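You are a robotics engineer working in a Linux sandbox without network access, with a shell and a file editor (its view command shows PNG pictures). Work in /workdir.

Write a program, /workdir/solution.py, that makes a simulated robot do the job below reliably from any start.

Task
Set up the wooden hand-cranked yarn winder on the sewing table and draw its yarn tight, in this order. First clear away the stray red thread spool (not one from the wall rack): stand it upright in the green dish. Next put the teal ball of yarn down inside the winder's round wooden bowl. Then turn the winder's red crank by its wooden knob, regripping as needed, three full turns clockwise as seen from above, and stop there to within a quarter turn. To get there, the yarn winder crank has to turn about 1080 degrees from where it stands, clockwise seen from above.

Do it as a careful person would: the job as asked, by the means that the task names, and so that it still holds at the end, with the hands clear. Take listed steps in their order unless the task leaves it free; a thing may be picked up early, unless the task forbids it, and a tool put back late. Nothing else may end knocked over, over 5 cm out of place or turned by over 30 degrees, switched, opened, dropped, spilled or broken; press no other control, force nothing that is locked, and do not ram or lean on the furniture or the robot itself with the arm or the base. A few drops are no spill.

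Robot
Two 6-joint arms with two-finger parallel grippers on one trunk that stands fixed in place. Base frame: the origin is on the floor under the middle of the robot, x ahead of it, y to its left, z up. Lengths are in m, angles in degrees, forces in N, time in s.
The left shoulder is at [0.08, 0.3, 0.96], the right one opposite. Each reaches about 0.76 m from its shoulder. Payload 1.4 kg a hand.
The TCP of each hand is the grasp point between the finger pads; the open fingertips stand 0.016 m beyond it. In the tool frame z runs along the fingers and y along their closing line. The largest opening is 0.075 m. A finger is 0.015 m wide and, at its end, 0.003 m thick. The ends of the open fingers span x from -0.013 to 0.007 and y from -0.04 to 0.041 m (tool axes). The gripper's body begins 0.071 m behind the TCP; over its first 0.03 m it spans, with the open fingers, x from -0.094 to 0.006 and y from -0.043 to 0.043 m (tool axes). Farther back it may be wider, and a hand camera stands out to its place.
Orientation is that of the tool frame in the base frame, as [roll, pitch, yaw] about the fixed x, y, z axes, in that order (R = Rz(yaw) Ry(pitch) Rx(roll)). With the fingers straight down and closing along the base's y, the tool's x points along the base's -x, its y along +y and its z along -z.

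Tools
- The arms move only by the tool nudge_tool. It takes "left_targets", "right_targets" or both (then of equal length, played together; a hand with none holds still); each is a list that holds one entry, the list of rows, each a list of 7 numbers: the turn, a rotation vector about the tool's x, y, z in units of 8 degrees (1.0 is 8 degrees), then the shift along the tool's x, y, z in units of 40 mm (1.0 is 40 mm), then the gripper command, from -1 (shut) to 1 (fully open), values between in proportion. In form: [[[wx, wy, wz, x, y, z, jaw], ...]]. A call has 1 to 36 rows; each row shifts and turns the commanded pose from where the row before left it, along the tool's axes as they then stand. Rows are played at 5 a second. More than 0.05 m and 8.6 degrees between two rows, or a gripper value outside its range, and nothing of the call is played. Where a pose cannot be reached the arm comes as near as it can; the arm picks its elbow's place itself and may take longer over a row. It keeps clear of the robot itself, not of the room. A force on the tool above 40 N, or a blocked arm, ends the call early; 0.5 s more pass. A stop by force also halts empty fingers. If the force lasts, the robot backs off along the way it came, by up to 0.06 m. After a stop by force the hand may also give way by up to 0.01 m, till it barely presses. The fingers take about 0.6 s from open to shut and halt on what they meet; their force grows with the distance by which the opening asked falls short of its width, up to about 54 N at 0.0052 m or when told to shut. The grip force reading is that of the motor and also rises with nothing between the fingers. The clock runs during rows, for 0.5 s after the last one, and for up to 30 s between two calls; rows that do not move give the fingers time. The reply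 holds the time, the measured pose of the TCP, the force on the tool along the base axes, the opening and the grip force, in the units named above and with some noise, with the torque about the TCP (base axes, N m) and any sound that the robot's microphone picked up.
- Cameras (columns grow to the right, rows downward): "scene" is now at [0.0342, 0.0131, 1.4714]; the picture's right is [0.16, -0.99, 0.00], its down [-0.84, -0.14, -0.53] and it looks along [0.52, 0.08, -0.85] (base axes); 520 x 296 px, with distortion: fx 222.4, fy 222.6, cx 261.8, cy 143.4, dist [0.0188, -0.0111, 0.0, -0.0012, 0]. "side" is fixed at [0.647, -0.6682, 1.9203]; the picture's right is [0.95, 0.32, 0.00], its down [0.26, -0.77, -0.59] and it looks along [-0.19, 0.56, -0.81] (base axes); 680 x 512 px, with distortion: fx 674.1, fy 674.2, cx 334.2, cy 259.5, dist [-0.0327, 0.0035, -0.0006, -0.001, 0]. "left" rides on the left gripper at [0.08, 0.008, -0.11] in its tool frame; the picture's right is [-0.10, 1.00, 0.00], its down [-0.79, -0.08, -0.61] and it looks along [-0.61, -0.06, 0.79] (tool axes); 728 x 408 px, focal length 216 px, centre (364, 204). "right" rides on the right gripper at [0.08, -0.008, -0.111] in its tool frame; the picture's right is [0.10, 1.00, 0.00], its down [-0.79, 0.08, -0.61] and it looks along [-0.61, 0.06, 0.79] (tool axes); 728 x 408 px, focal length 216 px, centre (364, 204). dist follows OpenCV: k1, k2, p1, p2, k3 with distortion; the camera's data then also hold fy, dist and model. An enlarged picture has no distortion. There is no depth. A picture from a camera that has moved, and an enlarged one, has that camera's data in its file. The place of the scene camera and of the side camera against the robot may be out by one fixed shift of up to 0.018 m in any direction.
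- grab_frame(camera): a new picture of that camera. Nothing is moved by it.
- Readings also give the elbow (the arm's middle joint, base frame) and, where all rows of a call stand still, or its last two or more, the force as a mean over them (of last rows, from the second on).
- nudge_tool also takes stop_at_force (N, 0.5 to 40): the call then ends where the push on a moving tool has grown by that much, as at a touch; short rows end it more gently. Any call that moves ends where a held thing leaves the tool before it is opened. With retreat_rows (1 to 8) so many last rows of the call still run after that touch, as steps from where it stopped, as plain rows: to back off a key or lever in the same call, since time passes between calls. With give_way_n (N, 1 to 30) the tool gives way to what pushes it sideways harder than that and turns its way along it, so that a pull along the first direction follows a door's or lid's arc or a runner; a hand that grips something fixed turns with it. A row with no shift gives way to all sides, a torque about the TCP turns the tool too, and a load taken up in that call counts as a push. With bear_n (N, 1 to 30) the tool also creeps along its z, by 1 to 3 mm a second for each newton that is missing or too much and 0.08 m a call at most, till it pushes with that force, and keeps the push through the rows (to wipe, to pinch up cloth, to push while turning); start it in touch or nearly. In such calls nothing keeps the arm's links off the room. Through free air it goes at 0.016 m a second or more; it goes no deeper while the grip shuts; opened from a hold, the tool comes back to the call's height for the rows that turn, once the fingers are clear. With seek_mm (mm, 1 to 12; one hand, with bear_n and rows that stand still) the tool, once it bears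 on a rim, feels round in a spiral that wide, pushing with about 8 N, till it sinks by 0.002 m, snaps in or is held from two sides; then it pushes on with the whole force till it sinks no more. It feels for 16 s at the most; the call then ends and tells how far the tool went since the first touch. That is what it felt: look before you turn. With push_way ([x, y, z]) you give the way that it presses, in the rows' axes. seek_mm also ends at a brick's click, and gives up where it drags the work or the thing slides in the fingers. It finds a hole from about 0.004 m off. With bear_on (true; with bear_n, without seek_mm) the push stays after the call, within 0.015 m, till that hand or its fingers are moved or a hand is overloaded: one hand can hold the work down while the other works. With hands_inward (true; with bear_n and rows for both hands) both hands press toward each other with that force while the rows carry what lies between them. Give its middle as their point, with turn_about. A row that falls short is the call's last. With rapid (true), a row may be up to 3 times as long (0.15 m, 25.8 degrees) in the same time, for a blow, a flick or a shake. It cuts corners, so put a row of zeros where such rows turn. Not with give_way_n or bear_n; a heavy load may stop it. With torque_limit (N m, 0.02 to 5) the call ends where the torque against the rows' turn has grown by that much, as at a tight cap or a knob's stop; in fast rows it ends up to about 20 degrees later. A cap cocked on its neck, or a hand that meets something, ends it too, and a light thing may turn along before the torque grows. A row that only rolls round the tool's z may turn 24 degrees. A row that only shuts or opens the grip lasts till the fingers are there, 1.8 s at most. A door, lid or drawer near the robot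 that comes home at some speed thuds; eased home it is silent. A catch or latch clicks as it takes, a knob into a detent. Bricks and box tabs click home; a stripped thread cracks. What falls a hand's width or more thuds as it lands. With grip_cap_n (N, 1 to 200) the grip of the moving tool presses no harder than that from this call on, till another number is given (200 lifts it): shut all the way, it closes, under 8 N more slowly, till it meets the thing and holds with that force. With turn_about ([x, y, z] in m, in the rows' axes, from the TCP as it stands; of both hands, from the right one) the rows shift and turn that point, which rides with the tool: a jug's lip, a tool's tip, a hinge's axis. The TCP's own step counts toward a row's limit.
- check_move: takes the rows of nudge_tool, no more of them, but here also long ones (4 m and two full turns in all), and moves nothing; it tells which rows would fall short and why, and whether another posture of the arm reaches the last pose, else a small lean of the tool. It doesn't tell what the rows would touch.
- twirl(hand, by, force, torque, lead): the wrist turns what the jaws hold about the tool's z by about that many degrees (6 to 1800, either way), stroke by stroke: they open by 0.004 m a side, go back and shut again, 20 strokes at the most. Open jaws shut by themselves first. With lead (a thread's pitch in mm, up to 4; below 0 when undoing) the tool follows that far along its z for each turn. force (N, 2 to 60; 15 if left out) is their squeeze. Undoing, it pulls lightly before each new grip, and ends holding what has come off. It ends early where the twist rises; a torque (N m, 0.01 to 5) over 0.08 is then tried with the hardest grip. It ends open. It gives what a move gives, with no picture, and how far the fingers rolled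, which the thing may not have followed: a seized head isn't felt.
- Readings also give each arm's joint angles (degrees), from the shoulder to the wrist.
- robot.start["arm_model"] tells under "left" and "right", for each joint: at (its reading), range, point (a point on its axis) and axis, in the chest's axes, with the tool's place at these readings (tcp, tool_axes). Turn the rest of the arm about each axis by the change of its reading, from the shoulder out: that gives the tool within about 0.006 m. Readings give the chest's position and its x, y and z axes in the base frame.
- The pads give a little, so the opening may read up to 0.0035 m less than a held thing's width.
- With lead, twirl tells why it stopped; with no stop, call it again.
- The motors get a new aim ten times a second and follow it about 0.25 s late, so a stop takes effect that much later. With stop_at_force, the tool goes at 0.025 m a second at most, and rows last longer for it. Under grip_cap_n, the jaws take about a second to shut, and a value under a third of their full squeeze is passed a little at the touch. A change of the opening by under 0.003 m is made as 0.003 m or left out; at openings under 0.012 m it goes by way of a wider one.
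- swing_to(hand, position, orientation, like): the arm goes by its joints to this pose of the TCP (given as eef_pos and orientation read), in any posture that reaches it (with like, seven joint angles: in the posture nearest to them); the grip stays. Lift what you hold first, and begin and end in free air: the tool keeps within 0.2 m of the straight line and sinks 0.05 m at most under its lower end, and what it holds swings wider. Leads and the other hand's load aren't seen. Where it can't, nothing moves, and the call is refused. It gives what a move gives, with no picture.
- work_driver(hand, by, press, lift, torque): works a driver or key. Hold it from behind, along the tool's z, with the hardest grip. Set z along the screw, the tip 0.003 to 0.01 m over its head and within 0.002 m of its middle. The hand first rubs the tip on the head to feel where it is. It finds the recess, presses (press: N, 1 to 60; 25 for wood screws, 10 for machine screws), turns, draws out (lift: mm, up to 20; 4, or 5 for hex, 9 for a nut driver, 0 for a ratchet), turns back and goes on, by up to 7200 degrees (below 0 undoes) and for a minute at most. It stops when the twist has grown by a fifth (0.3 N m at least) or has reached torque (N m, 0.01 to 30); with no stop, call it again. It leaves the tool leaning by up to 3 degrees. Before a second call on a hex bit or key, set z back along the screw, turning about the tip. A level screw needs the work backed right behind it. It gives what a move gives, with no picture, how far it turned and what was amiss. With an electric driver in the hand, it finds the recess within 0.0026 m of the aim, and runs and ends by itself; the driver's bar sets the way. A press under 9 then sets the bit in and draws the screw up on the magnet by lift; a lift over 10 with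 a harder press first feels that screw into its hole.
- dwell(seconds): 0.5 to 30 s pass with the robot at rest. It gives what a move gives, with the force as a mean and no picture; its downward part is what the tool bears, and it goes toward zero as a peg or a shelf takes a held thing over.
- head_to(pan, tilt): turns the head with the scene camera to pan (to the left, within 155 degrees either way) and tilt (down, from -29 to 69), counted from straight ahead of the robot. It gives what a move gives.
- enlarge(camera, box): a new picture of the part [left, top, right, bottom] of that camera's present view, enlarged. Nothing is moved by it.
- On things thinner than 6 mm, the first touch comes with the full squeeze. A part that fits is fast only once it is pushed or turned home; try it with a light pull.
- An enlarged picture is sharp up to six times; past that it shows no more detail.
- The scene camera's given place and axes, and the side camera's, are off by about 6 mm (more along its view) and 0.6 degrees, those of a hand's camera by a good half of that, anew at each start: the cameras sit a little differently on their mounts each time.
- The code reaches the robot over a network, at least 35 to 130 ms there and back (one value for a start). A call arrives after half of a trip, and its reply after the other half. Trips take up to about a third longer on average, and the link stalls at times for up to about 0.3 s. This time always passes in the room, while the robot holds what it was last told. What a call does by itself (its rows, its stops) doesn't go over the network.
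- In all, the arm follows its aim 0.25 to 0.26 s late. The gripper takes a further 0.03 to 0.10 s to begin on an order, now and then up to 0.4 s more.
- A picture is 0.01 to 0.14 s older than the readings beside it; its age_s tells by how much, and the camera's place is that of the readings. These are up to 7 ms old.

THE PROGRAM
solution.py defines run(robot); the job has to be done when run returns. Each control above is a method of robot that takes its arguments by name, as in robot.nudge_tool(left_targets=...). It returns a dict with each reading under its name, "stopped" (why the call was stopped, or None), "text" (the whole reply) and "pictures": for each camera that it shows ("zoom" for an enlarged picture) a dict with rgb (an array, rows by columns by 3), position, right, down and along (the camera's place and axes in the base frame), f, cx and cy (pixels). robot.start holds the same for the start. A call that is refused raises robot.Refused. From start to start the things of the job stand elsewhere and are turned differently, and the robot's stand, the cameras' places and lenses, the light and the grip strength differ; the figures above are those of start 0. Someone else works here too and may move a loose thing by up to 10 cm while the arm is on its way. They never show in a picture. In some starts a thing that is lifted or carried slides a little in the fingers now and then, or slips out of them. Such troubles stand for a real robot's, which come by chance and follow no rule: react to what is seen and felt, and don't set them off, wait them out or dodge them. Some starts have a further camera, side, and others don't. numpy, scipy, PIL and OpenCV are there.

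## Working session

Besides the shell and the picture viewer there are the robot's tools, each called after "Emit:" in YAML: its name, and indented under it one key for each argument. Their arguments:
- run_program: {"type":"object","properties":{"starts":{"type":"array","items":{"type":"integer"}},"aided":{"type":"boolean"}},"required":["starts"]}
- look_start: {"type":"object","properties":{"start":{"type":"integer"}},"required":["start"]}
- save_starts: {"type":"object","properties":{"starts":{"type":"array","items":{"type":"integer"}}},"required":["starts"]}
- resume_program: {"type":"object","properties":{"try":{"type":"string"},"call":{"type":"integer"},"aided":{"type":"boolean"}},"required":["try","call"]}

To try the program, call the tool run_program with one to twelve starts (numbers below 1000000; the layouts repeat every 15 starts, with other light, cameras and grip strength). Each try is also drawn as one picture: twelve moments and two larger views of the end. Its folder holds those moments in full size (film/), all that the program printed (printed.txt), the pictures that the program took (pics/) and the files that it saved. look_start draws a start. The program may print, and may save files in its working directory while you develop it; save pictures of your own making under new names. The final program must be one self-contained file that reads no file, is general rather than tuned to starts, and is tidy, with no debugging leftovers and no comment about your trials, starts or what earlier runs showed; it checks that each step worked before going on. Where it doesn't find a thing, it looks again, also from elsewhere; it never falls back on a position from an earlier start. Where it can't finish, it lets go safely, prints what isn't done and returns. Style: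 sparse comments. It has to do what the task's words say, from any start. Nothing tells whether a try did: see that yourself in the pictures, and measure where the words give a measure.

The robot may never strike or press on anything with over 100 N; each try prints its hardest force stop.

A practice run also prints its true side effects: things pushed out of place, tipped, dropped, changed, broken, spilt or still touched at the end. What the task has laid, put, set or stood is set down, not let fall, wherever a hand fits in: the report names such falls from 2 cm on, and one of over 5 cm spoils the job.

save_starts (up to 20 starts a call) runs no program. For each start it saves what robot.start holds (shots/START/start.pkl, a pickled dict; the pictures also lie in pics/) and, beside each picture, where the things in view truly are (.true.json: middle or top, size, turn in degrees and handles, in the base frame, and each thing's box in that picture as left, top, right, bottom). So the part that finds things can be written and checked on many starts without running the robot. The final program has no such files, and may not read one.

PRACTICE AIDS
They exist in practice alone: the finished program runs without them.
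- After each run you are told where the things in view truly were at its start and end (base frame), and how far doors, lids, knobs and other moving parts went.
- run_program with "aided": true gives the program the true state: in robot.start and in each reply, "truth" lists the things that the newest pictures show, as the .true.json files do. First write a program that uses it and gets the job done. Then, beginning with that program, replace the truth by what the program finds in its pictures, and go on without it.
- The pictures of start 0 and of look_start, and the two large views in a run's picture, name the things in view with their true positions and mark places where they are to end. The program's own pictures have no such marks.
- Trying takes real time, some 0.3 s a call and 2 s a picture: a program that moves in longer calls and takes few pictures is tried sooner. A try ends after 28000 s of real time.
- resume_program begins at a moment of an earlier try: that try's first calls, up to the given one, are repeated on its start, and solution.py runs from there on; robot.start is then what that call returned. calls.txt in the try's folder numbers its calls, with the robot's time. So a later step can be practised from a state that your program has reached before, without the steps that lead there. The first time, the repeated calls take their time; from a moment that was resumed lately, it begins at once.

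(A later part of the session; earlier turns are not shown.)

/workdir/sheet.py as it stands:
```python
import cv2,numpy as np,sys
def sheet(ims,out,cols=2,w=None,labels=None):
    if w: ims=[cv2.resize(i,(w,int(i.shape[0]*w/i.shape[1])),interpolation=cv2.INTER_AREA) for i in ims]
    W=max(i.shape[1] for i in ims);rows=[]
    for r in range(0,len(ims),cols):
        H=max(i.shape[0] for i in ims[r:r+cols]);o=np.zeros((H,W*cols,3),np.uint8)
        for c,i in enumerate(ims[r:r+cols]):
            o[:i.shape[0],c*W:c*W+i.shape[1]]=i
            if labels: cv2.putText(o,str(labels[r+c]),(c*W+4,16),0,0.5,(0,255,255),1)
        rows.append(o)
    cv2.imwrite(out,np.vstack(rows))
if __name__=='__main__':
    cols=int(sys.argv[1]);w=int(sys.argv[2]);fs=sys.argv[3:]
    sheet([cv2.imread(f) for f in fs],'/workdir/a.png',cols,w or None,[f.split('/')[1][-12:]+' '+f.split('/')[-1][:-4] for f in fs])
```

Emit:
run_program:
  starts: [20,21,22,24]

```text
start 20: the program ran to its end; ended at 160 s after 143 calls; force stops 0; side effects: work spool tipped; picture: runs/012_start20/film.png
truly, at the start (base frame, m): thread spool middle [0.63, -0.06, 0.839], turned 90.0 degrees; button dish middle [0.379, 0.124, 0.795], turned -5.0 degrees; leftover yarn middle [0.375, -0.105, 0.809], turned 25.0 degrees; yarn bowl top [0.63, 0.055, 0.798], turned -90.0 degrees; yarn winder crank middle [0.625, -0.155, 0.82], turned to 90.0 degrees (shut 0.0, open 360.0); label maker word key middle [0.558, 0.3, 0.822], slid to -0.0 (shut 0.0, open 0.002); label maker print key middle [0.558, 0.266, 0.822], slid to -0.0 (shut 0.0, open 0.002); label maker power key middle [0.558, 0.334, 0.822], slid to -0.0 (shut 0.0, open 0.002); label maker middle [0.61, 0.3, 0.8], turned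 -90.0 degrees; tape cover middle [0.653, 0.3, 0.822], turned to -0.0 degrees (shut 0.0, open 100.0); winder spindle middle [0.612, 0.475, 0.823], turned to 0.0 degrees (shut 0.0, open 360.0); bobbin winder start key middle [0.575, 0.534, 0.822], slid to -0.0 (shut 0.0, open 0.002); bobbin winder middle [0.6, 0.52, 0.806], turned -90.0 degrees; yarn winder platter middle [0.63, -0.065, 0.813], turned to 270.0 degrees (shut 0.0, open 360.0); empty bobbin middle [0.54, 0.63, 0.786], turned 90.0 degrees; notions drawer middle [0.442, -0.02, 0.633], slid to 0.0 (shut 0.0, open 0.368)
truly, at the end (base frame, m): thread spool middle [0.38, 0.176, 0.807], turned 160.0 degrees; button dish middle [0.372, 0.179, 0.795], turned -4.0 degrees; leftover yarn middle [0.632, 0.054, 0.828], turned 123.0 degrees; yarn bowl top [0.63, 0.055, 0.798], turned -90.0 degrees; yarn winder crank middle [0.625, -0.155, 0.82], turned to 90.0 degrees (shut 0.0, open 360.0); bobbin winder start key middle [0.575, 0.534, 0.822], slid to -0.0 (shut 0.0, open 0.002); label maker power key middle [0.558, 0.334, 0.822], slid to -0.0 (shut 0.0, open 0.002); empty bobbin middle [0.54, 0.63, 0.786], turned 90.0 degrees; winder spindle middle [0.612, 0.475, 0.823], turned to 0.0 degrees (shut 0.0, open 360.0); bobbin winder middle [0.6, 0.52, 0.806], turned -90.0 degrees; label maker word key middle [0.558, 0.3, 0.822], slid to -0.0 (shut 0.0, open 0.002); empty bobbin middle [0.546, 0.665, 0.786], turned 90.0 degrees; label maker print key middle [0.558, 0.266, 0.822], slid to -0.0 (shut 0.0, open 0.002); empty bobbin middle [0.552, 0.7, 0.786], turned 90.0 degrees; label maker middle [0.61, 0.3, 0.8], turned -90.0 degrees; sewing machine stitch dial middle [0.637, 0.7, 0.98], turned to 0.0 degrees (shut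 0.0, open 160.0)
truly, parts that move: yarn winder crank turns from 0 (shut) to 360 (open) degrees: 90 at the start, 90 to 90 on the way, 90 at the end; label maker word key slides from 0 (shut) to 2 (open) mm: -0 at the start, -0 to -0 on the way, -0 at the end; label maker print key slides from 0 (shut) to 2 (open) mm: -0 at the start, -0 to -0 on the way, -0 at the end; label maker power key slides from 0 (shut) to 2 (open) mm: -0 at the start, -0 to -0 on the way, -0 at the end; tape cover turns from 0 (shut) to 100 (open) degrees: -0 at the start, -0 to -0 on the way, -0 at the end; winder spindle turns from 0 (shut) to 360 (open) degrees: 0 at the start, 0 to 0 on the way, 0 at the end; bobbin winder start key slides from 0 (shut) to 2 (open) mm: -0 at the start, -0 to -0 on the way, -0 at the end; yarn winder platter turns from 0 (shut) to 360 (open) degrees: 270 at the start, 270 to 270 on the way, 270 at the end
31 Trouble: DROPPED at 0.67
102 Trouble: DROPPED at 0.90
143 Done.

start 21: the program ran to its end; ended at 159 s after 137 calls; force stops 0; side effects: none; picture: runs/012_start21/film.png
truly, at the start (base frame, m): thread spool middle [0.63, 0.04, 0.839], turned 90.0 degrees; button dish middle [0.453, 0.235, 0.795], turned -71.0 degrees; leftover yarn middle [0.425, 0.065, 0.809], turned 99.0 degrees; yarn bowl top [0.63, 0.155, 0.798], turned -90.0 degrees; yarn winder crank middle [0.625, -0.055, 0.82], turned to 90.0 degrees (shut 0.0, open 360.0); label maker print key middle [0.558, 0.366, 0.822], slid to -0.0 (shut 0.0, open 0.002); label maker word key middle [0.558, 0.4, 0.822], slid to -0.0 (shut 0.0, open 0.002); label maker power key middle [0.558, 0.434, 0.822], slid to -0.0 (shut 0.0, open 0.002); label maker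 middle [0.61, 0.4, 0.8], turned -90.0 degrees; tape cover middle [0.653, 0.4, 0.822], turned to -0.0 degrees (shut 0.0, open 100.0); notions drawer middle [0.442, 0.08, 0.633], slid to 0.0 (shut 0.0, open 0.368); winder spindle middle [0.612, 0.575, 0.823], turned to 0.0 degrees (shut 0.0, open 360.0); yarn winder platter middle [0.63, 0.035, 0.813], turned to 270.0 degrees (shut 0.0, open 360.0); bobbin winder start key middle [0.575, 0.634, 0.822], slid to -0.0 (shut 0.0, open 0.002); bobbin winder middle [0.6, 0.62, 0.806], turned -90.0 degrees; thread spool middle [0.737, 0.542, 0.803], turned -64.0 degrees
truly, at the end (base frame, m): thread spool middle [0.458, 0.232, 0.807], turned 67.0 degrees; button dish middle [0.453, 0.236, 0.795], turned -72.0 degrees; leftover yarn middle [0.631, 0.155, 0.828], turned 29.0 degrees; yarn bowl top [0.63, 0.155, 0.798], turned -90.0 degrees; yarn winder crank middle [0.625, -0.055, 0.82], turned to 90.0 degrees (shut 0.0, open 360.0); label maker power key middle [0.558, 0.434, 0.822], slid to -0.0 (shut 0.0, open 0.002); label maker word key middle [0.558, 0.4, 0.822], slid to -0.0 (shut 0.0, open 0.002); label maker print key middle [0.558, 0.366, 0.822], slid to -0.0 (shut 0.0, open 0.002); bobbin winder start key middle [0.575, 0.634, 0.822], slid to -0.0 (shut 0.0, open 0.002); winder spindle middle [0.612, 0.575, 0.823], turned to 0.0 degrees (shut 0.0, open 360.0); label maker middle [0.61, 0.4, 0.8], turned -90.0 degrees; bobbin winder middle [0.6, 0.62, 0.806], turned -90.0 degrees; tape cover middle [0.653, 0.4, 0.822], turned to -0.0 degrees (shut 0.0, open 100.0); empty bobbin middle [0.54, 0.73, 0.786], turned 90.0 degrees; empty bobbin middle [0.546, 0.765, 0.786], turned 90.0 degrees
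truly, parts that move: yarn winder crank turns from 0 (shut) to 360 (open) degrees: 90 at the start, 89.9 to 90 on the way, 90 at the end; label maker print key slides from 0 (shut) to 2 (open) mm: -0 at the start, -0 to -0 on the way, -0 at the end; label maker word key slides from 0 (shut) to 2 (open) mm: -0 at the start, -0 to -0 on the way, -0 at the end; label maker power key slides from 0 (shut) to 2 (open) mm: -0 at the start, -0 to -0 on the way, -0 at the end; tape cover turns from 0 (shut) to 100 (open) degrees: -0 at the start, -0 to -0 on the way, -0 at the end; notions drawer slides from 0 (shut) to 368 (open) mm: 0 at the start, 0 to 0 on the way, 0 at the end; winder spindle turns from 0 (shut) to 360 (open) degrees: 0 at the start, 0 to 0 on the way, 0 at the end; yarn winder platter turns from 0 (shut) to 360 (open) degrees: 270 at the start, 269.8 to 270.1 on the way, 270.1 at the end
27 Trouble: DROPPED at 0.08
93 Trouble: DROPPED at 0.84
137 Done.

start 22: the program ran to its end; ended at 221 s after 172 calls; force stops 0; side effects: work spool tipped; work spool was dropped, not set down; thread spool was let fall 12 cm into its place; picture: runs/012_start22/film.png
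truly, at the start (base frame, m): thread spool middle [0.63, -0.01, 0.839], turned 90.0 degrees; button dish middle [0.451, 0.187, 0.795], turned -125.0 degrees; leftover yarn middle [0.459, -0.065, 0.809], turned -141.0 degrees; yarn bowl top [0.63, 0.105, 0.798], turned -90.0 degrees; yarn winder crank middle [0.625, -0.105, 0.82], turned to 90.0 degrees (shut 0.0, open 360.0); label maker print key middle [0.558, 0.316, 0.822], slid to -0.0 (shut 0.0, open 0.002); label maker word key middle [0.558, 0.35, 0.822], slid to -0.0 (shut 0.0, open 0.002); label maker power key middle [0.558, 0.384, 0.822], slid to -0.0 (shut 0.0, open 0.002); label maker middle [0.61, 0.35, 0.8], turned -90.0 degrees; tape cover middle [0.653, 0.35, 0.822], turned to -0.0 degrees (shut 0.0, open 100.0); winder spindle middle [0.612, 0.525, 0.823], turned to 0.0 degrees (shut 0.0, open 360.0); bobbin winder start key middle [0.575, 0.584, 0.822], slid to -0.0 (shut 0.0, open 0.002); bobbin winder middle [0.6, 0.57, 0.806], turned -90.0 degrees; yarn winder platter middle [0.63, -0.015, 0.813], turned to 270.0 degrees (shut 0.0, open 360.0); notions drawer middle [0.442, 0.03, 0.633], slid to 0.0 (shut 0.0, open 0.368); thread spool middle [0.737, 0.492, 0.803], turned -64.0 degrees
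truly, at the end (base frame, m): thread spool middle [0.482, 0.259, 0.795], turned -103.0 degrees; button dish middle [0.451, 0.187, 0.795], turned -125.0 degrees; leftover yarn middle [0.459, -0.065, 0.809], turned -141.0 degrees; yarn bowl top [0.63, 0.105, 0.798], turned -90.0 degrees; yarn winder crank middle [0.625, -0.105, 0.82], turned to 90.0 degrees (shut 0.0, open 360.0); label maker print key middle [0.558, 0.316, 0.822], slid to -0.0 (shut 0.0, open 0.002); label maker word key middle [0.558, 0.35, 0.822], slid to -0.0 (shut 0.0, open 0.002); label maker power key middle [0.558, 0.384, 0.822], slid to -0.0 (shut 0.0, open 0.002); label maker middle [0.61, 0.35, 0.8], turned -90.0 degrees; tape cover middle [0.653, 0.35, 0.822], turned to -0.0 degrees (shut 0.0, open 100.0); winder spindle middle [0.612, 0.525, 0.823], turned to 0.0 degrees (shut 0.0, open 360.0); notions drawer middle [0.442, 0.03, 0.633], slid to 0.0 (shut 0.0, open 0.368); bobbin winder middle [0.6, 0.57, 0.806], turned -90.0 degrees; yarn winder platter middle [0.63, -0.015, 0.813], turned to 270.1 degrees (shut 0.0, open 360.0); bobbin winder start key middle [0.575, 0.584, 0.822], slid to -0.0 (shut 0.0, open 0.002); thread spool middle [0.737, 0.492, 0.803], turned -64.0 degrees
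truly, parts that move: yarn winder crank turns from 0 (shut) to 360 (open) degrees: 90 at the start, 90 to 90 on the way, 90 at the end; label maker print key slides from 0 (shut) to 2 (open) mm: -0 at the start, -0 to -0 on the way, -0 at the end; label maker word key slides from 0 (shut) to 2 (open) mm: -0 at the start, -0 to -0 on the way, -0 at the end; label maker power key slides from 0 (shut) to 2 (open) mm: -0 at the start, -0 to -0 on the way, -0 at the end; tape cover turns from 0 (shut) to 100 (open) degrees: -0 at the start, -0 to -0 on the way, -0 at the end; winder spindle turns from 0 (shut) to 360 (open) degrees: 0 at the start, 0 to 0 on the way, 0 at the end; bobbin winder start key slides from 0 (shut) to 2 (open) mm: -0 at the start, -0 to -0 on the way, -0 at the end; yarn winder platter turns from 0 (shut) to 360 (open) degrees: 270 at the start, 270 to 270.1 on the way, 270.1 at the end
32 Trouble: DROPPED at 0.65
45 Trouble: the spool is not where it was
58 Trouble: the spool is not where it was
71 Trouble: the spool is not where it was
84 Trouble: the spool is not where it was
96 Trouble: the spool is not where it was
108 Trouble: the spool is not where it was
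121 Trouble: the spool is not where it was
134 Trouble: the spool is not where it was
147 Trouble: the spool is not where it was
159 Trouble: the spool is not where it was
172 Trouble: the spool is not where it was
172 Not done: stand the spool in the dish, put the ball in the bowl

start 24: the program ran to its end; ended at 167 s after 140 calls; force stops 0; side effects: none; picture: runs/012_start24/film.png
truly, at the start (base frame, m): thread spool middle [0.63, 0.04, 0.839], turned 90.0 degrees; button dish middle [0.292, 0.246, 0.795], turned 160.0 degrees; leftover yarn middle [0.472, 0.039, 0.809], turned 116.0 degrees; yarn bowl top [0.63, 0.155, 0.798], turned -90.0 degrees; yarn winder crank middle [0.625, -0.055, 0.82], turned to 90.0 degrees (shut 0.0, open 360.0); label maker print key middle [0.558, 0.366, 0.822], slid to -0.0 (shut 0.0, open 0.002); label maker word key middle [0.558, 0.4, 0.822], slid to -0.0 (shut 0.0, open 0.002); label maker power key middle [0.558, 0.434, 0.822], slid to -0.0 (shut 0.0, open 0.002); label maker middle [0.61, 0.4, 0.8], turned -90.0 degrees; tape cover middle [0.653, 0.4, 0.822], turned to -0.0 degrees (shut 0.0, open 100.0); notions drawer middle [0.442, 0.08, 0.633], slid to 0.0 (shut 0.0, open 0.368); winder spindle middle [0.612, 0.575, 0.823], turned to 0.0 degrees (shut 0.0, open 360.0); yarn winder platter middle [0.63, 0.035, 0.813], turned to 270.0 degrees (shut 0.0, open 360.0); bobbin winder start key middle [0.575, 0.634, 0.822], slid to -0.0 (shut 0.0, open 0.002); bobbin winder middle [0.6, 0.62, 0.806], turned -90.0 degrees; thread spool middle [0.737, 0.542, 0.803], turned -64.0 degrees
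truly, at the end (base frame, m): thread spool middle [0.29, 0.25, 0.807], turned -106.0 degrees; button dish middle [0.292, 0.246, 0.795], turned 160.0 degrees; leftover yarn middle [0.638, 0.153, 0.828], turned 129.0 degrees; yarn bowl top [0.63, 0.155, 0.798], turned -90.0 degrees; yarn winder crank middle [0.625, -0.055, 0.82], turned to 89.3 degrees (shut 0.0, open 360.0); label maker power key middle [0.558, 0.434, 0.822], slid to -0.0 (shut 0.0, open 0.002); label maker word key middle [0.558, 0.4, 0.822], slid to -0.0 (shut 0.0, open 0.002); label maker print key middle [0.558, 0.366, 0.822], slid to -0.0 (shut 0.0, open 0.002); bobbin winder start key middle [0.575, 0.634, 0.822], slid to -0.0 (shut 0.0, open 0.002); winder spindle middle [0.612, 0.575, 0.823], turned to 0.0 degrees (shut 0.0, open 360.0); label maker middle [0.61, 0.4, 0.8], turned -90.0 degrees; bobbin winder middle [0.6, 0.62, 0.806], turned -90.0 degrees; tape cover middle [0.653, 0.4, 0.822], turned to -0.0 degrees (shut 0.0, open 100.0); empty bobbin middle [0.54, 0.73, 0.786], turned 90.0 degrees; empty bobbin middle [0.546, 0.765, 0.786], turned 90.0 degrees; empty bobbin middle [0.552, 0.8, 0.786], turned 90.0 degrees
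truly, parts that move: yarn winder crank turns from 0 (shut) to 360 (open) degrees: 90 at the start, 89.3 to 90 on the way, 89.3 at the end; label maker print key slides from 0 (shut) to 2 (open) mm: -0 at the start, -0 to -0 on the way, -0 at the end; label maker word key slides from 0 (shut) to 2 (open) mm: -0 at the start, -0 to -0 on the way, -0 at the end; label maker power key slides from 0 (shut) to 2 (open) mm: -0 at the start, -0 to -0 on the way, -0 at the end; tape cover turns from 0 (shut) to 100 (open) degrees: -0 at the start, -0 to -0 on the way, -0 at the end; notions drawer slides from 0 (shut) to 368 (open) mm: 0 at the start, 0 to 0 on the way, 0 at the end; winder spindle turns from 0 (shut) to 360 (open) degrees: 0 at the start, 0 to 0 on the way, 0 at the end; yarn winder platter turns from 0 (shut) to 360 (open) degrees: 270 at the start, 267.9 to 270 on the way, 267.9 at the end
30 Trouble: DROPPED at 0.21
97 Trouble: DROPPED at 0.27
140 Done.
```

```bash
cd /workdir && ls runs/012_start22 && sed -n 30,110p runs/012_start22/out.txt | cut -c1-220
```

```text
calls.txt
film
film.png
log.pkl
out.txt
pics
printed.txt
solution.py
25 t=22.8 l n=1 at=[ 0.6291 -0.0097  0.847 ] off=[ 0.7 -2.9  6.8] az=-12 ti=50 rot=0.8 gap=0.0589 F=[-8.3, 4.7, 0.7] 
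26 t=25.6 l n=4 at=[ 0.6288 -0.0093  0.8466] off=[ 0.4 -2.5  6.4] az=-12 ti=50 rot=0.5 gap=0.0298 F=[-4.4, 1.9, -0.7] 
27 t=26.9 l n=4 at=[ 0.6288 -0.0093  0.8466] off=[ 0.4 -2.5  6.4] az=-12 ti=50 rot=0.5 gap=0.0298 F=[-4.5, 2.9, 0.3] 
28 t=28.2 l n=4 at=[ 0.6249 -0.0061  0.8662] off=[ -3.5   0.7 -19. ] az=-12 ti=50 rot=1.7 gap=0.0298 F=[-2.7, 1.0, -2.5] 
  fit#14 spool s=0.99 c=[ 0.6238 -0.0057  0.865 ] d=[-0.7 -0.7  2.4] ax=[ 0.07 -0.03  1.  ] 
30 t=31.7 l n=13 at=[0.493  0.1622 0.9409] off=[ 0.5 -3.  -4.1] az=-13 ti=46 rot=0.9 gap=0.0298 F=[1.9, -2.0, -1.2] 
31 t=33.1 l n=4 at=[0.44   0.2062 0.9448] off=[ 2.2 -2.2 -0.2] az=-14 ti=45 rot=0.3 gap=0.0598 F=[3.2, -1.6, 0.8] ['heard: thud']
32 t=37.0 l n=4 at=[0.4398 0.2062 0.9448] off=[ 2.  -2.2 -0.2] az=-14 ti=45 rot=0.2 gap=0.0 F=[3.4, -0.7, 0.4] 
Trouble: DROPPED at 0.65
33 t=38.4 l n=4 at=[0.4398 0.2062 0.9448] off=[ 2.  -2.2 -0.2] az=-14 ti=45 rot=0.2 gap=0.0 F=[2.9, -0.5, -0.7] 
34 t=40.1 l n=4 at=[0.4397 0.206  0.9448] off=[ 1.9 -2.4 -0.2] az=-14 ti=45 rot=0.2 gap=0.075 F=[3.3, -1.3, 0.5] 
35 t=43.8 l n=16 at=[0.3097 0.4761 0.9604] off=[-0.2 -3.7  0.3] az=0 ti=10 rot=0.4 gap=0.075 F=[-2.5, -2.1, -2.1] 
  fit#16 crank s=1.00 c=[ 0.6416 -0.0911  0.82  ] d=[0. 0. 0.] ax=[-0.  0.  1.] 
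  crank 180
  fit#17 dish s=1.00 c=[0.457  0.2034 0.784 ] d=[-0.2 -0.3  0. ] ax=[-0. -0.  1.] 
  fit#18 ball s=0.98 c=[ 0.4678 -0.0518  0.8085] d=[-0.1 -0.1  0. ] ax=[-0. -0.  1.] 
  fit#18 ball s=0.97 c=[ 0.4639 -0.0512  0.814 ] d=[-0.4  0.  -0. ] ax=[ 0.89 -0.16 -0.42] 
  fit#18 ball s=0.81 c=[ 0.4646 -0.0506  0.814 ] d=[0.3 0.6 0. ] ax=[ 0.93  0.17 -0.32] 
  fit#18 ball s=0.67 c=[ 0.4633 -0.0528  0.814 ] d=[-1.1 -1.5 -0. ] ax=[ 0.62  0.72 -0.31] 
  fit#18 ball s=0.61 c=[ 0.4642 -0.0547  0.814 ] d=[-0.1 -3.4 -0. ] ax=[-0.22  0.98  0.03] 
  fit#18 ball s=0.89 c=[ 0.4644 -0.0519  0.814 ] d=[ 0.1 -0.7  0. ] ax=[-0.74  0.57  0.37] 
  fit#18 ball s=0.98 c=[ 0.4639 -0.0512  0.814 ] d=[-0.4  0.   0. ] ax=[-0.87  0.26  0.41] 
  fit#19 spool s=0.27 c=[0.4953 0.2794 0.803 ] d=[5.6 6.1 0. ] ax=[ 0. -0.  1.] 
  fit#19 spool s=0.81 c=[0.4894 0.2769 0.7955] d=[-5.4  0.7 -0. ] ax=[ 0.96 -0.25  0.08] 
  fit#19 spool s=0.56 c=[0.4924 0.2684 0.7955] d=[-2.4 -7.9  0. ] ax=[ 0.65  0.76 -0.03] 
  fit#19 spool s=0.81 c=[0.4896 0.277  0.7955] d=[-5.2  0.7 -0. ] ax=[-0.96  0.26 -0.08] 
  fit#19 spool s=0.81 c=[0.4895 0.2769 0.7955] d=[-5.3  0.7 -0. ] ax=[-0.96  0.26 -0.08] 
PLAN left Pose(point=array([0.4894, 0.2769, 0.8035]), azimuth=np.float64(75.34738320383627), tilt=25)
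41 t=50.2 l n=19 at=[0.4749 0.2303 0.9052] off=[-2.8 -1.7  2. ] az=75 ti=25 rot=0.7 gap=0.075 F=[-5.3, 1.7, -0.4] 
  fit#20 spool s=0.70 c=[0.4934 0.3    0.7395] d=[  4.   23.1 -56. ] ax=[ 0.99 -0.17  0.01] 
43 t=53.0 l n=10 at=[0.4922 0.2761 0.8032] off=[ 2.1 -3.7  7.6] az=75 ti=25 rot=0.8 gap=0.075 F=[-0.3, -1.2, 2.0] 
44 t=53.7 l n=1 at=[0.4872 0.2782 0.7957] off=[ 1.9 -3.6  5.8] az=75 ti=25 rot=0.5 gap=0.075 F=[1.9, -1.1, 2.9] 
  fit#21 spool s=0.00 c=[0.4934 0.3    0.7395] d=[-0. -0.  0.] ax=[ 0.97 -0.25  0.  ] 
Trouble: the spool is not where it was
46 t=56.0 l n=8 at=[0.473  0.2473 0.8589] off=[-3.2  0.3 -8. ] az=75 ti=25 rot=1.3 gap=0.075 F=[-0.7, 0.6, -2.5] 
47 t=60.3 l n=19 at=[0.3101 0.4789 0.9552] off=[ 0.2 -0.9 -4.9] az=0 ti=10 rot=1.0 gap=0.075 F=[1.4, 0.2, -1.7] 
  fit#23 crank s=1.00 c=[ 0.6416 -0.0911  0.82  ] d=[0. 0. 0.] ax=[-0.  0.  1.] 
  crank 180
  fit#24 dish s=1.00 c=[0.457  0.2035 0.784 ] d=[-0.  0.  0.] ax=[-0. -0.  1.] 
  fit#25 ball s=0.98 c=[ 0.4678 -0.0518  0.8085] d=[-0.  0.  0.] ax=[-0. -0.  1.] 
  fit#25 ball s=0.97 c=[ 0.4638 -0.0512  0.814 ] d=[-0.4  0.1 -0. ] ax=[ 0.89 -0.16 -0.42] 
  fit#25 ball s=0.78 c=[ 0.4649 -0.0503  0.814 ] d=[0.6 1.  0. ] ax=[ 0.93  0.24 -0.27] 
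  fit#25 ball s=0.66 c=[ 0.4627 -0.0529  0.814 ] d=[-1.6 -1.6  0. ] ax=[ 0.55  0.77 -0.32] 
  fit#25 ball s=0.66 c=[ 0.4641 -0.0546  0.814 ] d=[-0.1 -3.3 -0. ] ax=[-0.24  0.97  0.07] 
  fit#25 ball s=0.86 c=[ 0.4644 -0.0521  0.814 ] d=[ 0.2 -0.8  0. ] ax=[-0.73  0.59  0.35] 
  fit#25 ball s=0.98 c=[ 0.4639 -0.0512  0.814 ] d=[-0.4  0.1  0. ] ax=[-0.87  0.26  0.41] 
  fit#26 spool s=0.27 c=[0.4954 0.2793 0.803 ] d=[10.9  5.3  0. ] ax=[ 0. -0.  1.] 
  fit#26 spool s=0.81 c=[0.4896 0.2768 0.7955] d=[ 0.1 -0.1  0. ] ax=[ 0.96 -0.26  0.08] 
  fit#26 spool s=0.50 c=[0.4907 0.2686 0.7955] d=[ 1.3 -8.4  0. ] ax=[0.72 0.7  0.05] 
  fit#26 spool s=0.50 c=[0.4877 0.2694 0.7955] d=[-1.7 -7.6  0. ] ax=[ 0.52  0.84 -0.13] 
  fit#26 spool s=0.82 c=[0.4898 0.2769 0.7955] d=[ 0.3 -0.  -0. ] ax=[-0.96  0.27 -0.09] 
  fit#26 spool s=0.81 c=[0.4896 0.2768 0.7955] d=[ 0.1 -0.1  0. ] ax=[-0.96  0.26 -0.08] 
PLAN left Pose(point=array([0.4898, 0.2769, 0.8035]), azimuth=np.float64(74.20561776777613), tilt=25)
53 t=66.4 l n=18 at=[0.4761 0.231  0.9047] off=[-1.  -1.2  1.5] az=74 ti=25 rot=0.8 gap=0.075 F=[-4.9, 2.0, -0.2] 
  fit#27 spool s=0.71 c=[0.4936 0.2986 0.7407] d=[  3.9  21.7 -54.8] ax=[-0.98  0.18 -0.03] 
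55 t=69.2 l n=10 at=[0.4909 0.2737 0.8038] off=[ 2.9 -4.4  6.5] az=74 ti=25 rot=0.8 gap=0.075 F=[-1.2, -0.2, 2.9] 
56 t=69.9 l n=1 at=[0.4859 0.278  0.7966] off=[ 1.7 -3.3  4.3] az=74 ti=25 rot=0.5 gap=0.075 F=[1.2, -0.7, 2.4] 
57 t=70.7 l n=1 at=[0.4849 0.2779 0.7964] off=[-0.4 -2.4  1.9] az=74 ti=25 rot=0.3 gap=0.075 F=[-4.8, 0.5, -0.1] 
  fit#28 spool s=0.00 c=[0.4936 0.2986 0.7407] d=[ 0.  0. -0.] ax=[-0.96  0.27 -0.  ] 
Trouble: the spool is not where it was
59 t=72.9 l n=8 at=[0.4725 0.2455 0.8626] off=[-3.  -0.2 -8.9] az=74 ti=25 rot=1.4 gap=0.075 F=[-3.2, 1.8, -2.2] 
60 t=77.0 l n=18 at=[0.3105 0.4783 0.9564] off=[ 0.6 -1.5 -3.7] az=0 ti=10 rot=0.7 gap=0.075 F=[3.5, 1.0, 1.0] 
  fit#30 crank s=1.00 c=[ 0.6416 -0.0911  0.82  ] d=[-0.  0.  0.] ax=[-0.  0.  1.] 
  crank 180
  fit#31 dish s=1.00 c=[0.457  0.2035 0.784 ] d=[-0.  0.  0.] ax=[-0. -0.  1.] 
  fit#32 ball s=0.98 c=[ 0.4678 -0.0518  0.8085] d=[0. 0. 0.] ax=[-0. -0.  1.] 
  fit#32 ball s=0.97 c=[ 0.4639 -0.0512  0.814 ] d=[-0.4  0.1 -0. ] ax=[ 0.89 -0.16 -0.42] 
  fit#32 ball s=0.86 c=[ 0.4644 -0.0508  0.814 ] d=[0.2 0.5 0. ] ax=[ 0.93  0.16 -0.34] 
  fit#32 ball s=0.67 c=[ 0.4633 -0.0526  0.814 ] d=[-1.  -1.3 -0. ] ax=[ 0.55  0.77 -0.32] 
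  fit#32 ball s=0.61 c=[ 0.4641 -0.0547  0.814 ] d=[-0.2 -3.4 -0. ] ax=[-0.23  0.97  0.02] 
  fit#32 ball s=0.83 c=[ 0.4645 -0.0522  0.814 ] d=[ 0.3 -0.9  0. ] ax=[-0.76  0.57  0.32] 
  fit#32 ball s=0.98 c=[ 0.4639 -0.0512  0.814 ] d=[-0.3  0.1  0. ] ax=[-0.88  0.26  0.41] 
  fit#33 spool s=0.25 c=[0.4953 0.2793 0.803 ] d=[10.5  5.3  0. ] ax=[ 0. -0.  1.] 
  fit#33 spool s=0.81 c=[0.4896 0.2768 0.7955] d=[-0.2 -0.1  0. ] ax=[ 0.96 -0.26  0.08] 
  fit#33 spool s=0.53 c=[0.4913 0.2685 0.7955] d=[ 1.5 -8.4  0. ] ax=[0.71 0.71 0.03] 
  fit#33 spool s=0.50 c=[0.4878 0.2694 0.7955] d=[-2.  -7.5  0. ] ax=[ 0.52  0.84 -0.12] 
  fit#33 spool s=0.82 c=[0.4897 0.2769 0.7955] d=[-0.1 -0.  -0. ] ax=[-0.96  0.26 -0.09] 
  fit#33 spool s=0.81 c=[0.4896 0.2768 0.7955] d=[-0.2 -0.1 -0. ] ax=[-0.96  0.26 -0.08] 
PLAN left Pose(point=array([0.4897, 0.2769, 0.8035]), azimuth=np.float64(74.81393558527628), tilt=25)
66 t=83.4 l n=18 at=[0.4764 0.2317 0.9064] off=[-1.1 -0.3  3.2] az=75 ti=25 rot=0.5 gap=0.075 F=[-9.1, 4.7, -2.5] 
  fit#34 spool s=0.70 c=[0.4931 0.2977 0.7419] d=[  3.3  20.9 -53.6] ax=[-0.98  0.18 -0.02] 
```

```bash
cd /workdir && sed -n 28,140p runs/012_start20/out.txt | cut -c1-200; cat show.py
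```

```text
  fit#13 spool s=0.99 c=[ 0.6285 -0.0598  0.8504] d=[ 0.  -1.1 -1.6] ax=[-0.02 -0.05  1.  ] 
24 t=21.6 r n=1 at=[ 0.6295 -0.0592  0.8575] off=[1.1 1.  7.9] az=25 ti=45 rot=0.6 gap=0.0589 F=[1.4, 1.5, 1.8] 
25 t=24.4 r n=4 at=[ 0.6293 -0.059   0.8557] off=[0.9 1.2 6.1] az=25 ti=45 rot=0.7 gap=0.0307 F=[1.7, 1.2, 1.8] 
26 t=25.7 r n=4 at=[ 0.6293 -0.059   0.8557] off=[0.9 1.2 6.1] az=25 ti=45 rot=0.7 gap=0.0307 F=[1.1, 1.5, 1.5] 
27 t=27.1 r n=4 at=[ 0.6257 -0.0608  0.879 ] off=[ -2.7  -0.6 -15.6] az=25 ti=45 rot=1.3 gap=0.0307 F=[-4.3, -1.2, -3.4] 
  fit#14 spool s=0.99 c=[ 0.6245 -0.0611  0.8742] d=[0.  0.4 2.3] ax=[-0.02 -0.06  1.  ] 
29 t=30.1 r n=11 at=[0.4586 0.0767 0.8744] off=[-1.6 -2.2 -8.9] az=44 ti=42 rot=1.2 gap=0.0307 F=[6.4, 5.8, -1.1] 
30 t=31.4 r n=4 at=[0.3988 0.1048 0.8728] off=[ 0.7 -2.3 -6.7] az=51 ti=41 rot=0.9 gap=0.0597 F=[3.7, 4.5, -0.9] 
31 t=35.4 r n=4 at=[0.3985 0.105  0.8727] off=[ 0.4 -2.1 -6.8] az=51 ti=41 rot=0.9 gap=0.0 F=[1.5, 0.6, -1.4] 
Trouble: DROPPED at 0.67
32 t=36.7 r n=4 at=[0.3985 0.105  0.8727] off=[ 0.4 -2.1 -6.8] az=51 ti=41 rot=0.9 gap=0.0 F=[1.6, 1.1, -0.8] 
33 t=38.5 r n=4 at=[0.3985 0.105  0.8727] off=[ 0.4 -2.1 -6.8] az=51 ti=41 rot=0.9 gap=0.0748 F=[1.5, 0.7, -1.6] 
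34 t=40.7 r n=8 at=[0.3656 0.0647 0.9403] off=[ 2.8  0.4 -3.6] az=51 ti=41 rot=0.3 gap=0.0748 F=[0.8, 1.5, -1.4] 
35 t=46.3 r n=25 at=[ 0.3136 -0.4811  0.9582] off=[ 3.6 -0.6 -1.8] az=0 ti=10 rot=0.3 gap=0.0748 F=[3.9, -1.7, 0.8] 
  fit#16 crank s=1.00 c=[ 0.6218 -0.1394  0.82  ] d=[ 0.1  0.2 -0. ] ax=[ 0. -0.  1.] 
  crank 180
  fit#17 dish s=0.03 c=[0.3646 0.1268 0.784 ] d=[ -3.  -10.3  -0. ] ax=[ 0. -0.  1.] 
  fit#18 dish s=1.00 c=[0.3606 0.1914 0.784 ] d=[-1.8  0.2 -0. ] ax=[0. 0. 1.] 
  fit#19 ball s=0.80 c=[ 0.3669 -0.0916  0.8085] d=[ 0.5 -0.2 -0. ] ax=[ 0. -0.  1.] 
  fit#19 ball s=1.00 c=[ 0.3636 -0.0906  0.814 ] d=[-0.1  0.  -0. ] ax=[ 0.94 -0.26 -0.24] 
  fit#19 ball s=0.97 c=[ 0.3637 -0.0907  0.814 ] d=[-0.  -0.1  0. ] ax=[ 0.98 -0.06 -0.2 ] 
  fit#19 ball s=0.55 c=[ 0.3605 -0.0927  0.814 ] d=[-3.2 -2.2 -0. ] ax=[ 0.73  0.68 -0.05] 
  fit#19 ball s=0.59 c=[ 0.3624 -0.0876  0.814 ] d=[-1.3  3.  -0. ] ax=[-0.49  0.87 -0.05] 
  fit#19 ball s=0.92 c=[ 0.3636 -0.0904  0.814 ] d=[-0.1  0.2  0. ] ax=[-0.87  0.48  0.15] 
  fit#19 ball s=1.00 c=[ 0.3637 -0.0906  0.814 ] d=[ 0.1 -0.  -0. ] ax=[-0.92  0.34  0.22] 
  fit#20 spool s=0.25 c=[ 0.5758 -0.1169  0.843 ] d=[-22.7 -10.9  -0. ] ax=[0. 0. 1.] 
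  fit#21 spool s=0.35 c=[ 0.5854 -0.1659  0.843 ] d=[ 2.5  6.2 -0. ] ax=[-0. -0.  1.] 
  fit#21 spool s=0.50 c=[ 0.5987 -0.1641  0.8355] d=[ 9.3 10.2 -0. ] ax=[-0.16  0.94  0.32] 
  fit#22 spool s=0.90 c=[0.3935 0.041  0.803 ] d=[11.1  1.2  0. ] ax=[0. 0. 1.] 
PLAN left Pose(point=array([0.3935, 0.041 , 0.808 ]), azimuth=np.float64(-37.79507884882883), tilt=30)
44 t=53.3 l n=20 at=[0.3512 0.0749 0.9031] off=[ 1.2  0.1 -0.2] az=-38 ti=30 rot=0.3 gap=0.0751 F=[1.4, 0.8, 0.3] 
  fit#23 fingers s=0.61 c=[0.3547 0.0798 0.8996] d=[ 3.5  4.9 -3.5] ax=[0. 0. 1.] 
  fit#24 spool s=0.96 c=[0.4029 0.0228 0.812 ] d=[  9.4 -18.3   9. ] ax=[ 0.01 -0.01  1.  ] 
47 t=55.4 l n=6 at=[0.3779 0.0428 0.8655] off=[-2.3  3.1  0.7] az=-38 ti=30 rot=0.4 gap=0.0589 F=[-2.7, 3.4, -0.2] 
48 t=56.1 l n=1 at=[0.3817 0.0394 0.8645] off=[-2.   2.7  0.6] az=-38 ti=30 rot=0.3 gap=0.0589 F=[-2.4, 3.5, 0.2] 
  fit#25 spool s=0.99 c=[0.402  0.0218 0.8108] d=[-0.9 -0.9 -1.2] ax=[ 0.01 -0.01  1.  ] 
50 t=57.4 l n=3 at=[0.3907 0.0314 0.8424] off=[-1.6  3.   1.2] az=-38 ti=30 rot=0.3 gap=0.0589 F=[-1.1, 2.3, 1.7] 
  fit#26 spool s=0.99 c=[0.4019 0.0217 0.8106] d=[-0.1 -0.2 -0.2] ax=[ 0.01 -0.01  1.  ] 
52 t=58.6 l n=3 at=[0.4016 0.0211 0.8165] off=[-1.8  2.4  2.1] az=-38 ti=30 rot=0.3 gap=0.0589 F=[-2.7, 3.4, 2.8] 
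  fit#27 spool s=1.00 c=[0.401  0.0215 0.8099] d=[-0.9 -0.1 -0.7] ax=[ 0.01 -0.    1.  ] 
54 t=61.6 l n=4 at=[0.4034 0.0203 0.8164] off=[-0.   1.6  2. ] az=-38 ti=30 rot=0.0 gap=0.0296 F=[-2.2, 2.3, 0.3] 
55 t=63.0 l n=4 at=[0.4034 0.0203 0.8164] off=[-0.   1.6  2. ] az=-38 ti=30 rot=0.0 gap=0.0296 F=[-1.9, 2.0, 0.8] 
56 t=64.3 l n=4 at=[0.402  0.022  0.8509] off=[-1.4  3.3 -8.5] az=-38 ti=30 rot=1.1 gap=0.0296 F=[-2.0, 1.2, -1.5] 
  fit#28 spool s=1.00 c=[0.4005 0.0234 0.8442] d=[-0.8  0.9 -0.1] ax=[ 0.03 -0.02  1.  ] 
58 t=67.5 l n=11 at=[0.3437 0.1973 0.8774] off=[ 2.  -0.9  0.4] az=-20 ti=30 rot=0.2 gap=0.0296 F=[1.9, -1.4, 0.8] 
  fit#29 dish s=0.86 c=[0.3768 0.1761 0.7871] d=[ 16.2 -15.2   3.1] ax=[-0.01  0.    1.  ] 
  fit#30 spool s=1.00 c=[0.3419 0.1983 0.871 ] d=[-0.1  0.2  0.4] ax=[ 0.01 -0.01  1.  ] 
61 t=69.1 l n=4 at=[0.3719 0.1787 0.85  ] off=[-3.7  2.4 -1. ] az=-20 ti=30 rot=0.5 gap=0.0296 F=[-5.2, 2.7, 0.3] 
62 t=69.8 l n=1 at=[0.3805 0.1743 0.8526] off=[-0.8  1.3  0.3] az=-20 ti=30 rot=0.4 gap=0.0296 F=[-2.9, 2.2, -0.3] 
63 t=70.6 l n=1 at=[0.3804 0.1741 0.8527] off=[2.1 0.  1.6] az=-20 ti=30 rot=0.4 gap=0.0296 F=[0.6, -0.5, 0.4] 
  fit#31 dish s=0.92 c=[0.3757 0.1746 0.7865] d=[-1.  -1.5 -0.6] ax=[-0.01  0.01  1.  ] 
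  fit#32 spool s=0.99 c=[0.3773 0.1755 0.8472] d=[-1.3  0.4  0.9] ax=[-0.01  0.    1.  ] 
66 t=72.0 l n=3 at=[0.3784 0.1735 0.8249] off=[ 2.5 -0.1  3.4] az=-20 ti=30 rot=0.5 gap=0.0296 F=[-0.4, -0.2, 2.7] 
  fit#33 dish s=0.84 c=[0.3752 0.1747 0.7867] d=[-0.5  0.   0.2] ax=[-0.02  0.    1.  ] 
68 t=72.8 l n=1 at=[0.3784 0.1734 0.8211] off=[ 2.5 -0.2  3.6] az=-20 ti=30 rot=0.5 gap=0.0296 F=[-1.9, 1.2, 3.0] 
69 t=73.6 l n=1 at=[0.3789 0.1728 0.8186] off=[ 3.  -0.8  5.1] az=-20 ti=30 rot=0.8 gap=0.0296 F=[-2.3, 0.0, 4.3] 
70 t=74.3 l n=1 at=[0.3804 0.1722 0.8188] off=[ 4.5 -1.4  9.3] az=-20 ti=30 rot=1.1 gap=0.0296 F=[-0.7, 2.0, 6.2] 
71 t=76.3 l n=4 at=[0.3807 0.1727 0.8193] off=[ 4.8 -0.9  9.8] az=-20 ti=30 rot=1.0 gap=0.0586 F=[0.4, 0.6, 0.8] 
72 t=78.5 l n=8 at=[0.3365 0.1886 0.8804] off=[ 0.6  0.6 -2.7] az=-20 ti=30 rot=0.2 gap=0.0586 F=[2.6, 0.1, -1.9] 
73 t=82.4 l n=16 at=[0.3102 0.4773 0.9588] off=[ 0.2 -2.2 -1.2] az=0 ti=10 rot=0.5 gap=0.0748 F=[-3.0, -2.6, -1.5] 
  fit#35 crank s=1.00 c=[ 0.6219 -0.1393  0.82  ] d=[ 0.1  0.  -0. ] ax=[ 0. -0.  1.] 
  crank 180
  fit#36 dish s=1.00 c=[0.3605 0.1913 0.784 ] d=[-0.1 -0.  -0. ] ax=[0. 0. 1.] 
  fit#37 ball s=0.80 c=[ 0.3669 -0.0916  0.8085] d=[ 0.6 -0.2 -0. ] ax=[ 0. -0.  1.] 
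  fit#37 ball s=1.00 c=[ 0.3636 -0.0906  0.814 ] d=[ 0. -0. -0.] ax=[ 0.94 -0.25 -0.24] 
  fit#37 ball s=0.95 c=[ 0.3637 -0.0907  0.814 ] d=[ 0.  -0.1 -0. ] ax=[ 0.98 -0.06 -0.19] 
  fit#37 ball s=0.53 c=[ 0.3606 -0.0926  0.814 ] d=[-3.1 -2.   0. ] ax=[ 0.74  0.68 -0.02] 
  fit#37 ball s=0.59 c=[ 0.3623 -0.0877  0.814 ] d=[-1.4  2.9 -0. ] ax=[-0.49  0.87 -0.05] 
  fit#37 ball s=0.92 c=[ 0.3636 -0.0904  0.814 ] d=[-0.   0.1  0. ] ax=[-0.87  0.48  0.15] 
  fit#37 ball s=1.00 c=[ 0.3638 -0.0906  0.814 ] d=[ 0.2 -0.1 -0. ] ax=[-0.92  0.33  0.22] 
  fit#38 spool s=0.92 c=[0.3688 0.1895 0.807 ] d=[ 8.1 -2.   0. ] ax=[0. 0. 1.] 
PLAN left Pose(point=array([ 0.3636, -0.0906,  0.822 ]), azimuth=np.float64(-52.116758085545264), tilt=40)
79 t=89.4 l n=24 at=[ 0.3209 -0.0348  0.9118] off=[ 0.7 -0.   5.5] az=-52 ti=40 rot=0.4 gap=0.0748 F=[-0.3, 0.4, 1.3] 
  fit#39 ball s=0.95 c=[ 0.3804 -0.1196  0.813 ] d=[ 16.8 -29.1  -1. ] ax=[ 0.75 -0.58  0.31] 
81 t=91.5 l n=7 at=[ 0.3576 -0.0863  0.8582] off=[-0.3  5.1  0.9] az=-52 ti=40 rot=0.3 gap=0.0748 F=[-2.2, 4.7, 0.6] 
82 t=92.2 l n=1 at=[ 0.3605 -0.0942  0.8655] off=[1.6 2.4 3.5] az=-52 ti=40 rot=0.7 gap=0.0748 F=[-2.7, 5.3, -0.4] 
83 t=93.0 l n=1 at=[ 0.3605 -0.0944  0.8657] off=[ 3.5 -0.5  6.4] az=-52 ti=40 rot=0.8 gap=0.0748 F=[1.2, -1.7, 1.3] 
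  fit#40 ball s=0.94 c=[ 0.3775 -0.1175  0.8138] d=[-2.9  2.2  0.8] ax=[ 0.7  -0.64  0.32] 
85 t=94.0 l n=2 at=[ 0.3618 -0.0974  0.8408] off=[-0.3  4.   2.7] az=-52 ti=40 rot=0.3 gap=0.0748 F=[-2.1, 3.7, 0.9] 
86 t=94.8 l n=1 at=[ 0.3674 -0.1043  0.8455] off=[1.5 1.6 3.7] az=-52 ti=40 rot=0.7 gap=0.0748 F=[-3.4, 4.2, 1.4] 
87 t=95.5 l n=1 at=[ 0.3673 -0.1043  0.8457] off=[ 3.3 -0.8  4.9] az=-52 ti=40 rot=0.7 gap=0.0748 F=[1.3, -1.6, 1.4] 
  fit#41 ball s=0.91 c=[ 0.3766 -0.1173  0.8141] d=[-0.9  0.1  0.3] ax=[ 0.65 -0.63  0.43] 
89 t=96.8 l n=3 at=[ 0.3731 -0.113   0.8195] off=[-0.3  3.6  2.3] az=-52 ti=40 rot=0.3 gap=0.0748 F=[-3.6, 4.0, 0.8] 
90 t=97.6 l n=1 at=[ 0.3779 -0.1192  0.8242] off=[1.  1.7 4.4] az=-52 ti=40 rot=0.7 gap=0.0748 F=[-3.1, 5.4, 0.6] 
91 t=98.3 l n=1 at=[ 0.3781 -0.1193  0.8241] off=[ 2.4 -0.3  6.5] az=-52 ti=40 rot=0.7 gap=0.0748 F=[-0.4, 0.6, 2.2] 
  fit#42 ball s=0.89 c=[ 0.3757 -0.1163  0.8146] d=[-0.9  1.   0.5] ax=[ 0.59 -0.58  0.56] 
93 t=99.2 l n=1 at=[ 0.3752 -0.116   0.8187] off=[1.9 0.  2.5] az=-52 ti=40 rot=0.3 gap=0.0748 F=[2.0, -1.5, 0.6] 
94 t=99.9 l n=1 at=[ 0.3751 -0.1156  0.8186] off=[ 1.3  0.8 -1.5] az=-52 ti=40 rot=0.3 gap=0.0748 F=[0.5, 1.5, 0.0] 
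95 t=100.7 l n=1 at=[ 0.3741 -0.1137  0.8174] off=[-0.3  3.4 -6.7] az=-52 ti=40 rot=0.6 gap=0.0748 F=[1.0, -0.2, -1.5] 
96 t=103.8 l n=4 at=[ 0.3743 -0.1137  0.8176] off=[-0.1  3.4 -6.5] az=-52 ti=40 rot=0.4 gap=0.0516 F=[-0.5, 0.2, 0.6] 
97 t=105.2 l n=4 at=[ 0.3743 -0.1137  0.8175] off=[-0.1  3.4 -6.6] az=-52 ti=40 rot=0.5 gap=0.0513 F=[-0.1, 1.2, -0.3] 
98 t=106.5 l n=4 at=[ 0.3732 -0.1114  0.856 ] off=[ -1.2   5.7 -13.1] az=-52 ti=40 rot=1.5 gap=0.0513 F=[-0.9, 1.1, -2.2] 
  fit#43 ball s=0.89 c=[ 0.3752 -0.1133  0.8545] d=[0.4 0.7 1.4] ax=[ 0.6  -0.59  0.55] 
100 t=110.1 l n=14 at=[0.5847 0.0588 0.8958] off=[-2.5  0.6  1.3] az=-25 ti=40 rot=0.1 gap=0.0513 F=[-8.2, 2.5, -1.5] 
101 t=111.3 l n=3 at=[0.6007 0.078  0.9021] off=[-0.5 -0.3  5.6] az=-22 ti=40 rot=0.7 gap=0.0751 F=[-9.4, 3.1, -1.4] 
102 t=117.2 l n=4 at=[0.6014 0.0771 0.9023] off=[ 0.2 -1.2  5.8] az=-22 ti=40 rot=0.7 gap=0.0 F=[-3.8, 0.5, 1.3] 
Trouble: DROPPED at 0.90
103 t=118.5 l n=4 at=[0.6014 0.0771 0.9023] off=[ 0.2 -1.2  5.8] az=-22 ti=40 rot=0.7 gap=0.0 F=[-2.9, 1.8, 0.6] 
104 t=120.3 l n=4 at=[0.6015 0.0772 0.9023] off=[ 0.3 -1.1  5.8] az=-22 ti=40 rot=0.7 gap=0.0748 F=[-2.7, 0.7, 0.4] 
105 t=125.4 l n=23 at=[0.3134 0.4795 0.9575] off=[ 3.4 -0.  -2.5] az=0 ti=10 rot=0.4 gap=0.0748 F=[6.2, 3.2, 1.4] 
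  fit#45 crank s=1.00 c=[ 0.6219 -0.1393  0.82  ] d=[ 0.  0. -0.] ax=[ 0. -0.  1.] 
  crank 180
  fit#46 dish s=1.00 c=[0.3605 0.1912 0.784 ] d=[ 0.1 -0.1 -0. ] ax=[0. 0. 1.] 
  fit#47 ball s=0.55 c=[0.4223 0.0904 0.8085] d=[ 4.1  3.4 -0. ] ax=[-0.  0.  1.] 
  fit#47 ball s=0.72 c=[0.4146 0.0873 0.814 ] d=[-0.5  1.  -0. ] ax=[0.95 0.29 0.12] 
  fit#47 ball s=0.78 c=[0.4147 0.0873 0.814 ] d=[-0.5  0.9 -0. ] ax=[0.92 0.26 0.28] 
  fit#47 ball s=0.88 c=[0.4148 0.0875 0.814 ] d=[-0.3  1.1 -0. ] ax=[0.78 0.48 0.41] 
  fit#47 ball s=0.77 c=[0.4148 0.0873 0.814 ] d=[-0.3  0.9 -0. ] ax=[-0.93 -0.23 -0.29] 
  fit#48 spool s=0.92 c=[0.3688 0.1897 0.807 ] d=[0.  0.2 0. ] ax=[0. 0. 1.] 
PLAN left Pose(point=array([0.4148, 0.0875, 0.822 ]), azimuth=np.float64(-30.88821671728715), tilt=35)
111 t=131.2 l n=18 at=[0.3616 0.1213 0.9103] off=[ 0.9  1.5 -1.8] az=-31 ti=35 rot=0.3 gap=0.0748 F=[3.5, -2.1, 0.3] 
  fit#49 ball s=1.00 c=[0.4314 0.0678 0.8149] d=[ 16.6 -19.7   0.9] ax=[0.88 0.1  0.46] 
113 t=133.1 l n=6 at=[0.4009 0.0868 0.869 ] off=[-2.6  4.4 -0.9] az=-31 ti=35 rot=0.3 gap=0.0748 F=[-3.5, 3.3, 0.2] 
"""python3 show.py RUN cols width pic-numbers/ranges : pictures with fitted outlines -> a.png"""
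import sys,glob,pickle,cv2,numpy as np,os
from sheet import sheet
def path(run,n): return sorted((f for f in glob.glob(f'{run}/pics/*.png') if '/000_' not in f),key=lambda f:int(f.split('/')[-1].split('_')[0]))[n-1]
def load(run,n):
    import json
    f=path(run,n);d=json.load(open(f[:-3]+'json'));d['rgb']=cv2.imread(f)[:,:,::-1].copy();return d
def pic(run,n,L=None):
    f=path(run,n);im=cv2.imread(f)
    if L is None: L=pickle.load(open(run+'/log.pkl','rb')) if os.path.exists(run+'/log.pkl') else []
    fs=[l for l in L if l['pic']==n];lab=str(n)
    for name in dict.fromkeys(l['shape'] for l in fs):
        l=max((l for l in fs if l['shape']==name),key=lambda l:l['support']);lab+=f" {name} {l['support']:.2f}"
        for p in l['px']: cv2.circle(im,(int(round(p[0])),int(round(p[1]))),1,(255,0,255),-1)
    return im,lab
def find(r): return sorted(glob.glob(f'runs/*{r}'))[-1] if not os.path.isdir(r) else r
if __name__=='__main__':
    ims=[];labs=[];cols,w=int(sys.argv[1]),int(sys.argv[2])
    for a in sys.argv[3:]:
        if not a.replace('-','').isdigit(): run=find(a);continue
        x=list(map(int,a.split('-')))
        for n in range(x[0],x[-1]+1):
            try: i,l=pic(run,n)
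            except IndexError: continue
            ims.append(i);labs.append(run.split('_')[-1][5:]+':'+l)
    sheet(ims,'a.png',cols,w,labs)
```

```bash
cd /workdir && python3 show.py 3 520 012_start22 19 20 21 012_start20 19 39 42
```

```text
(no output)
```

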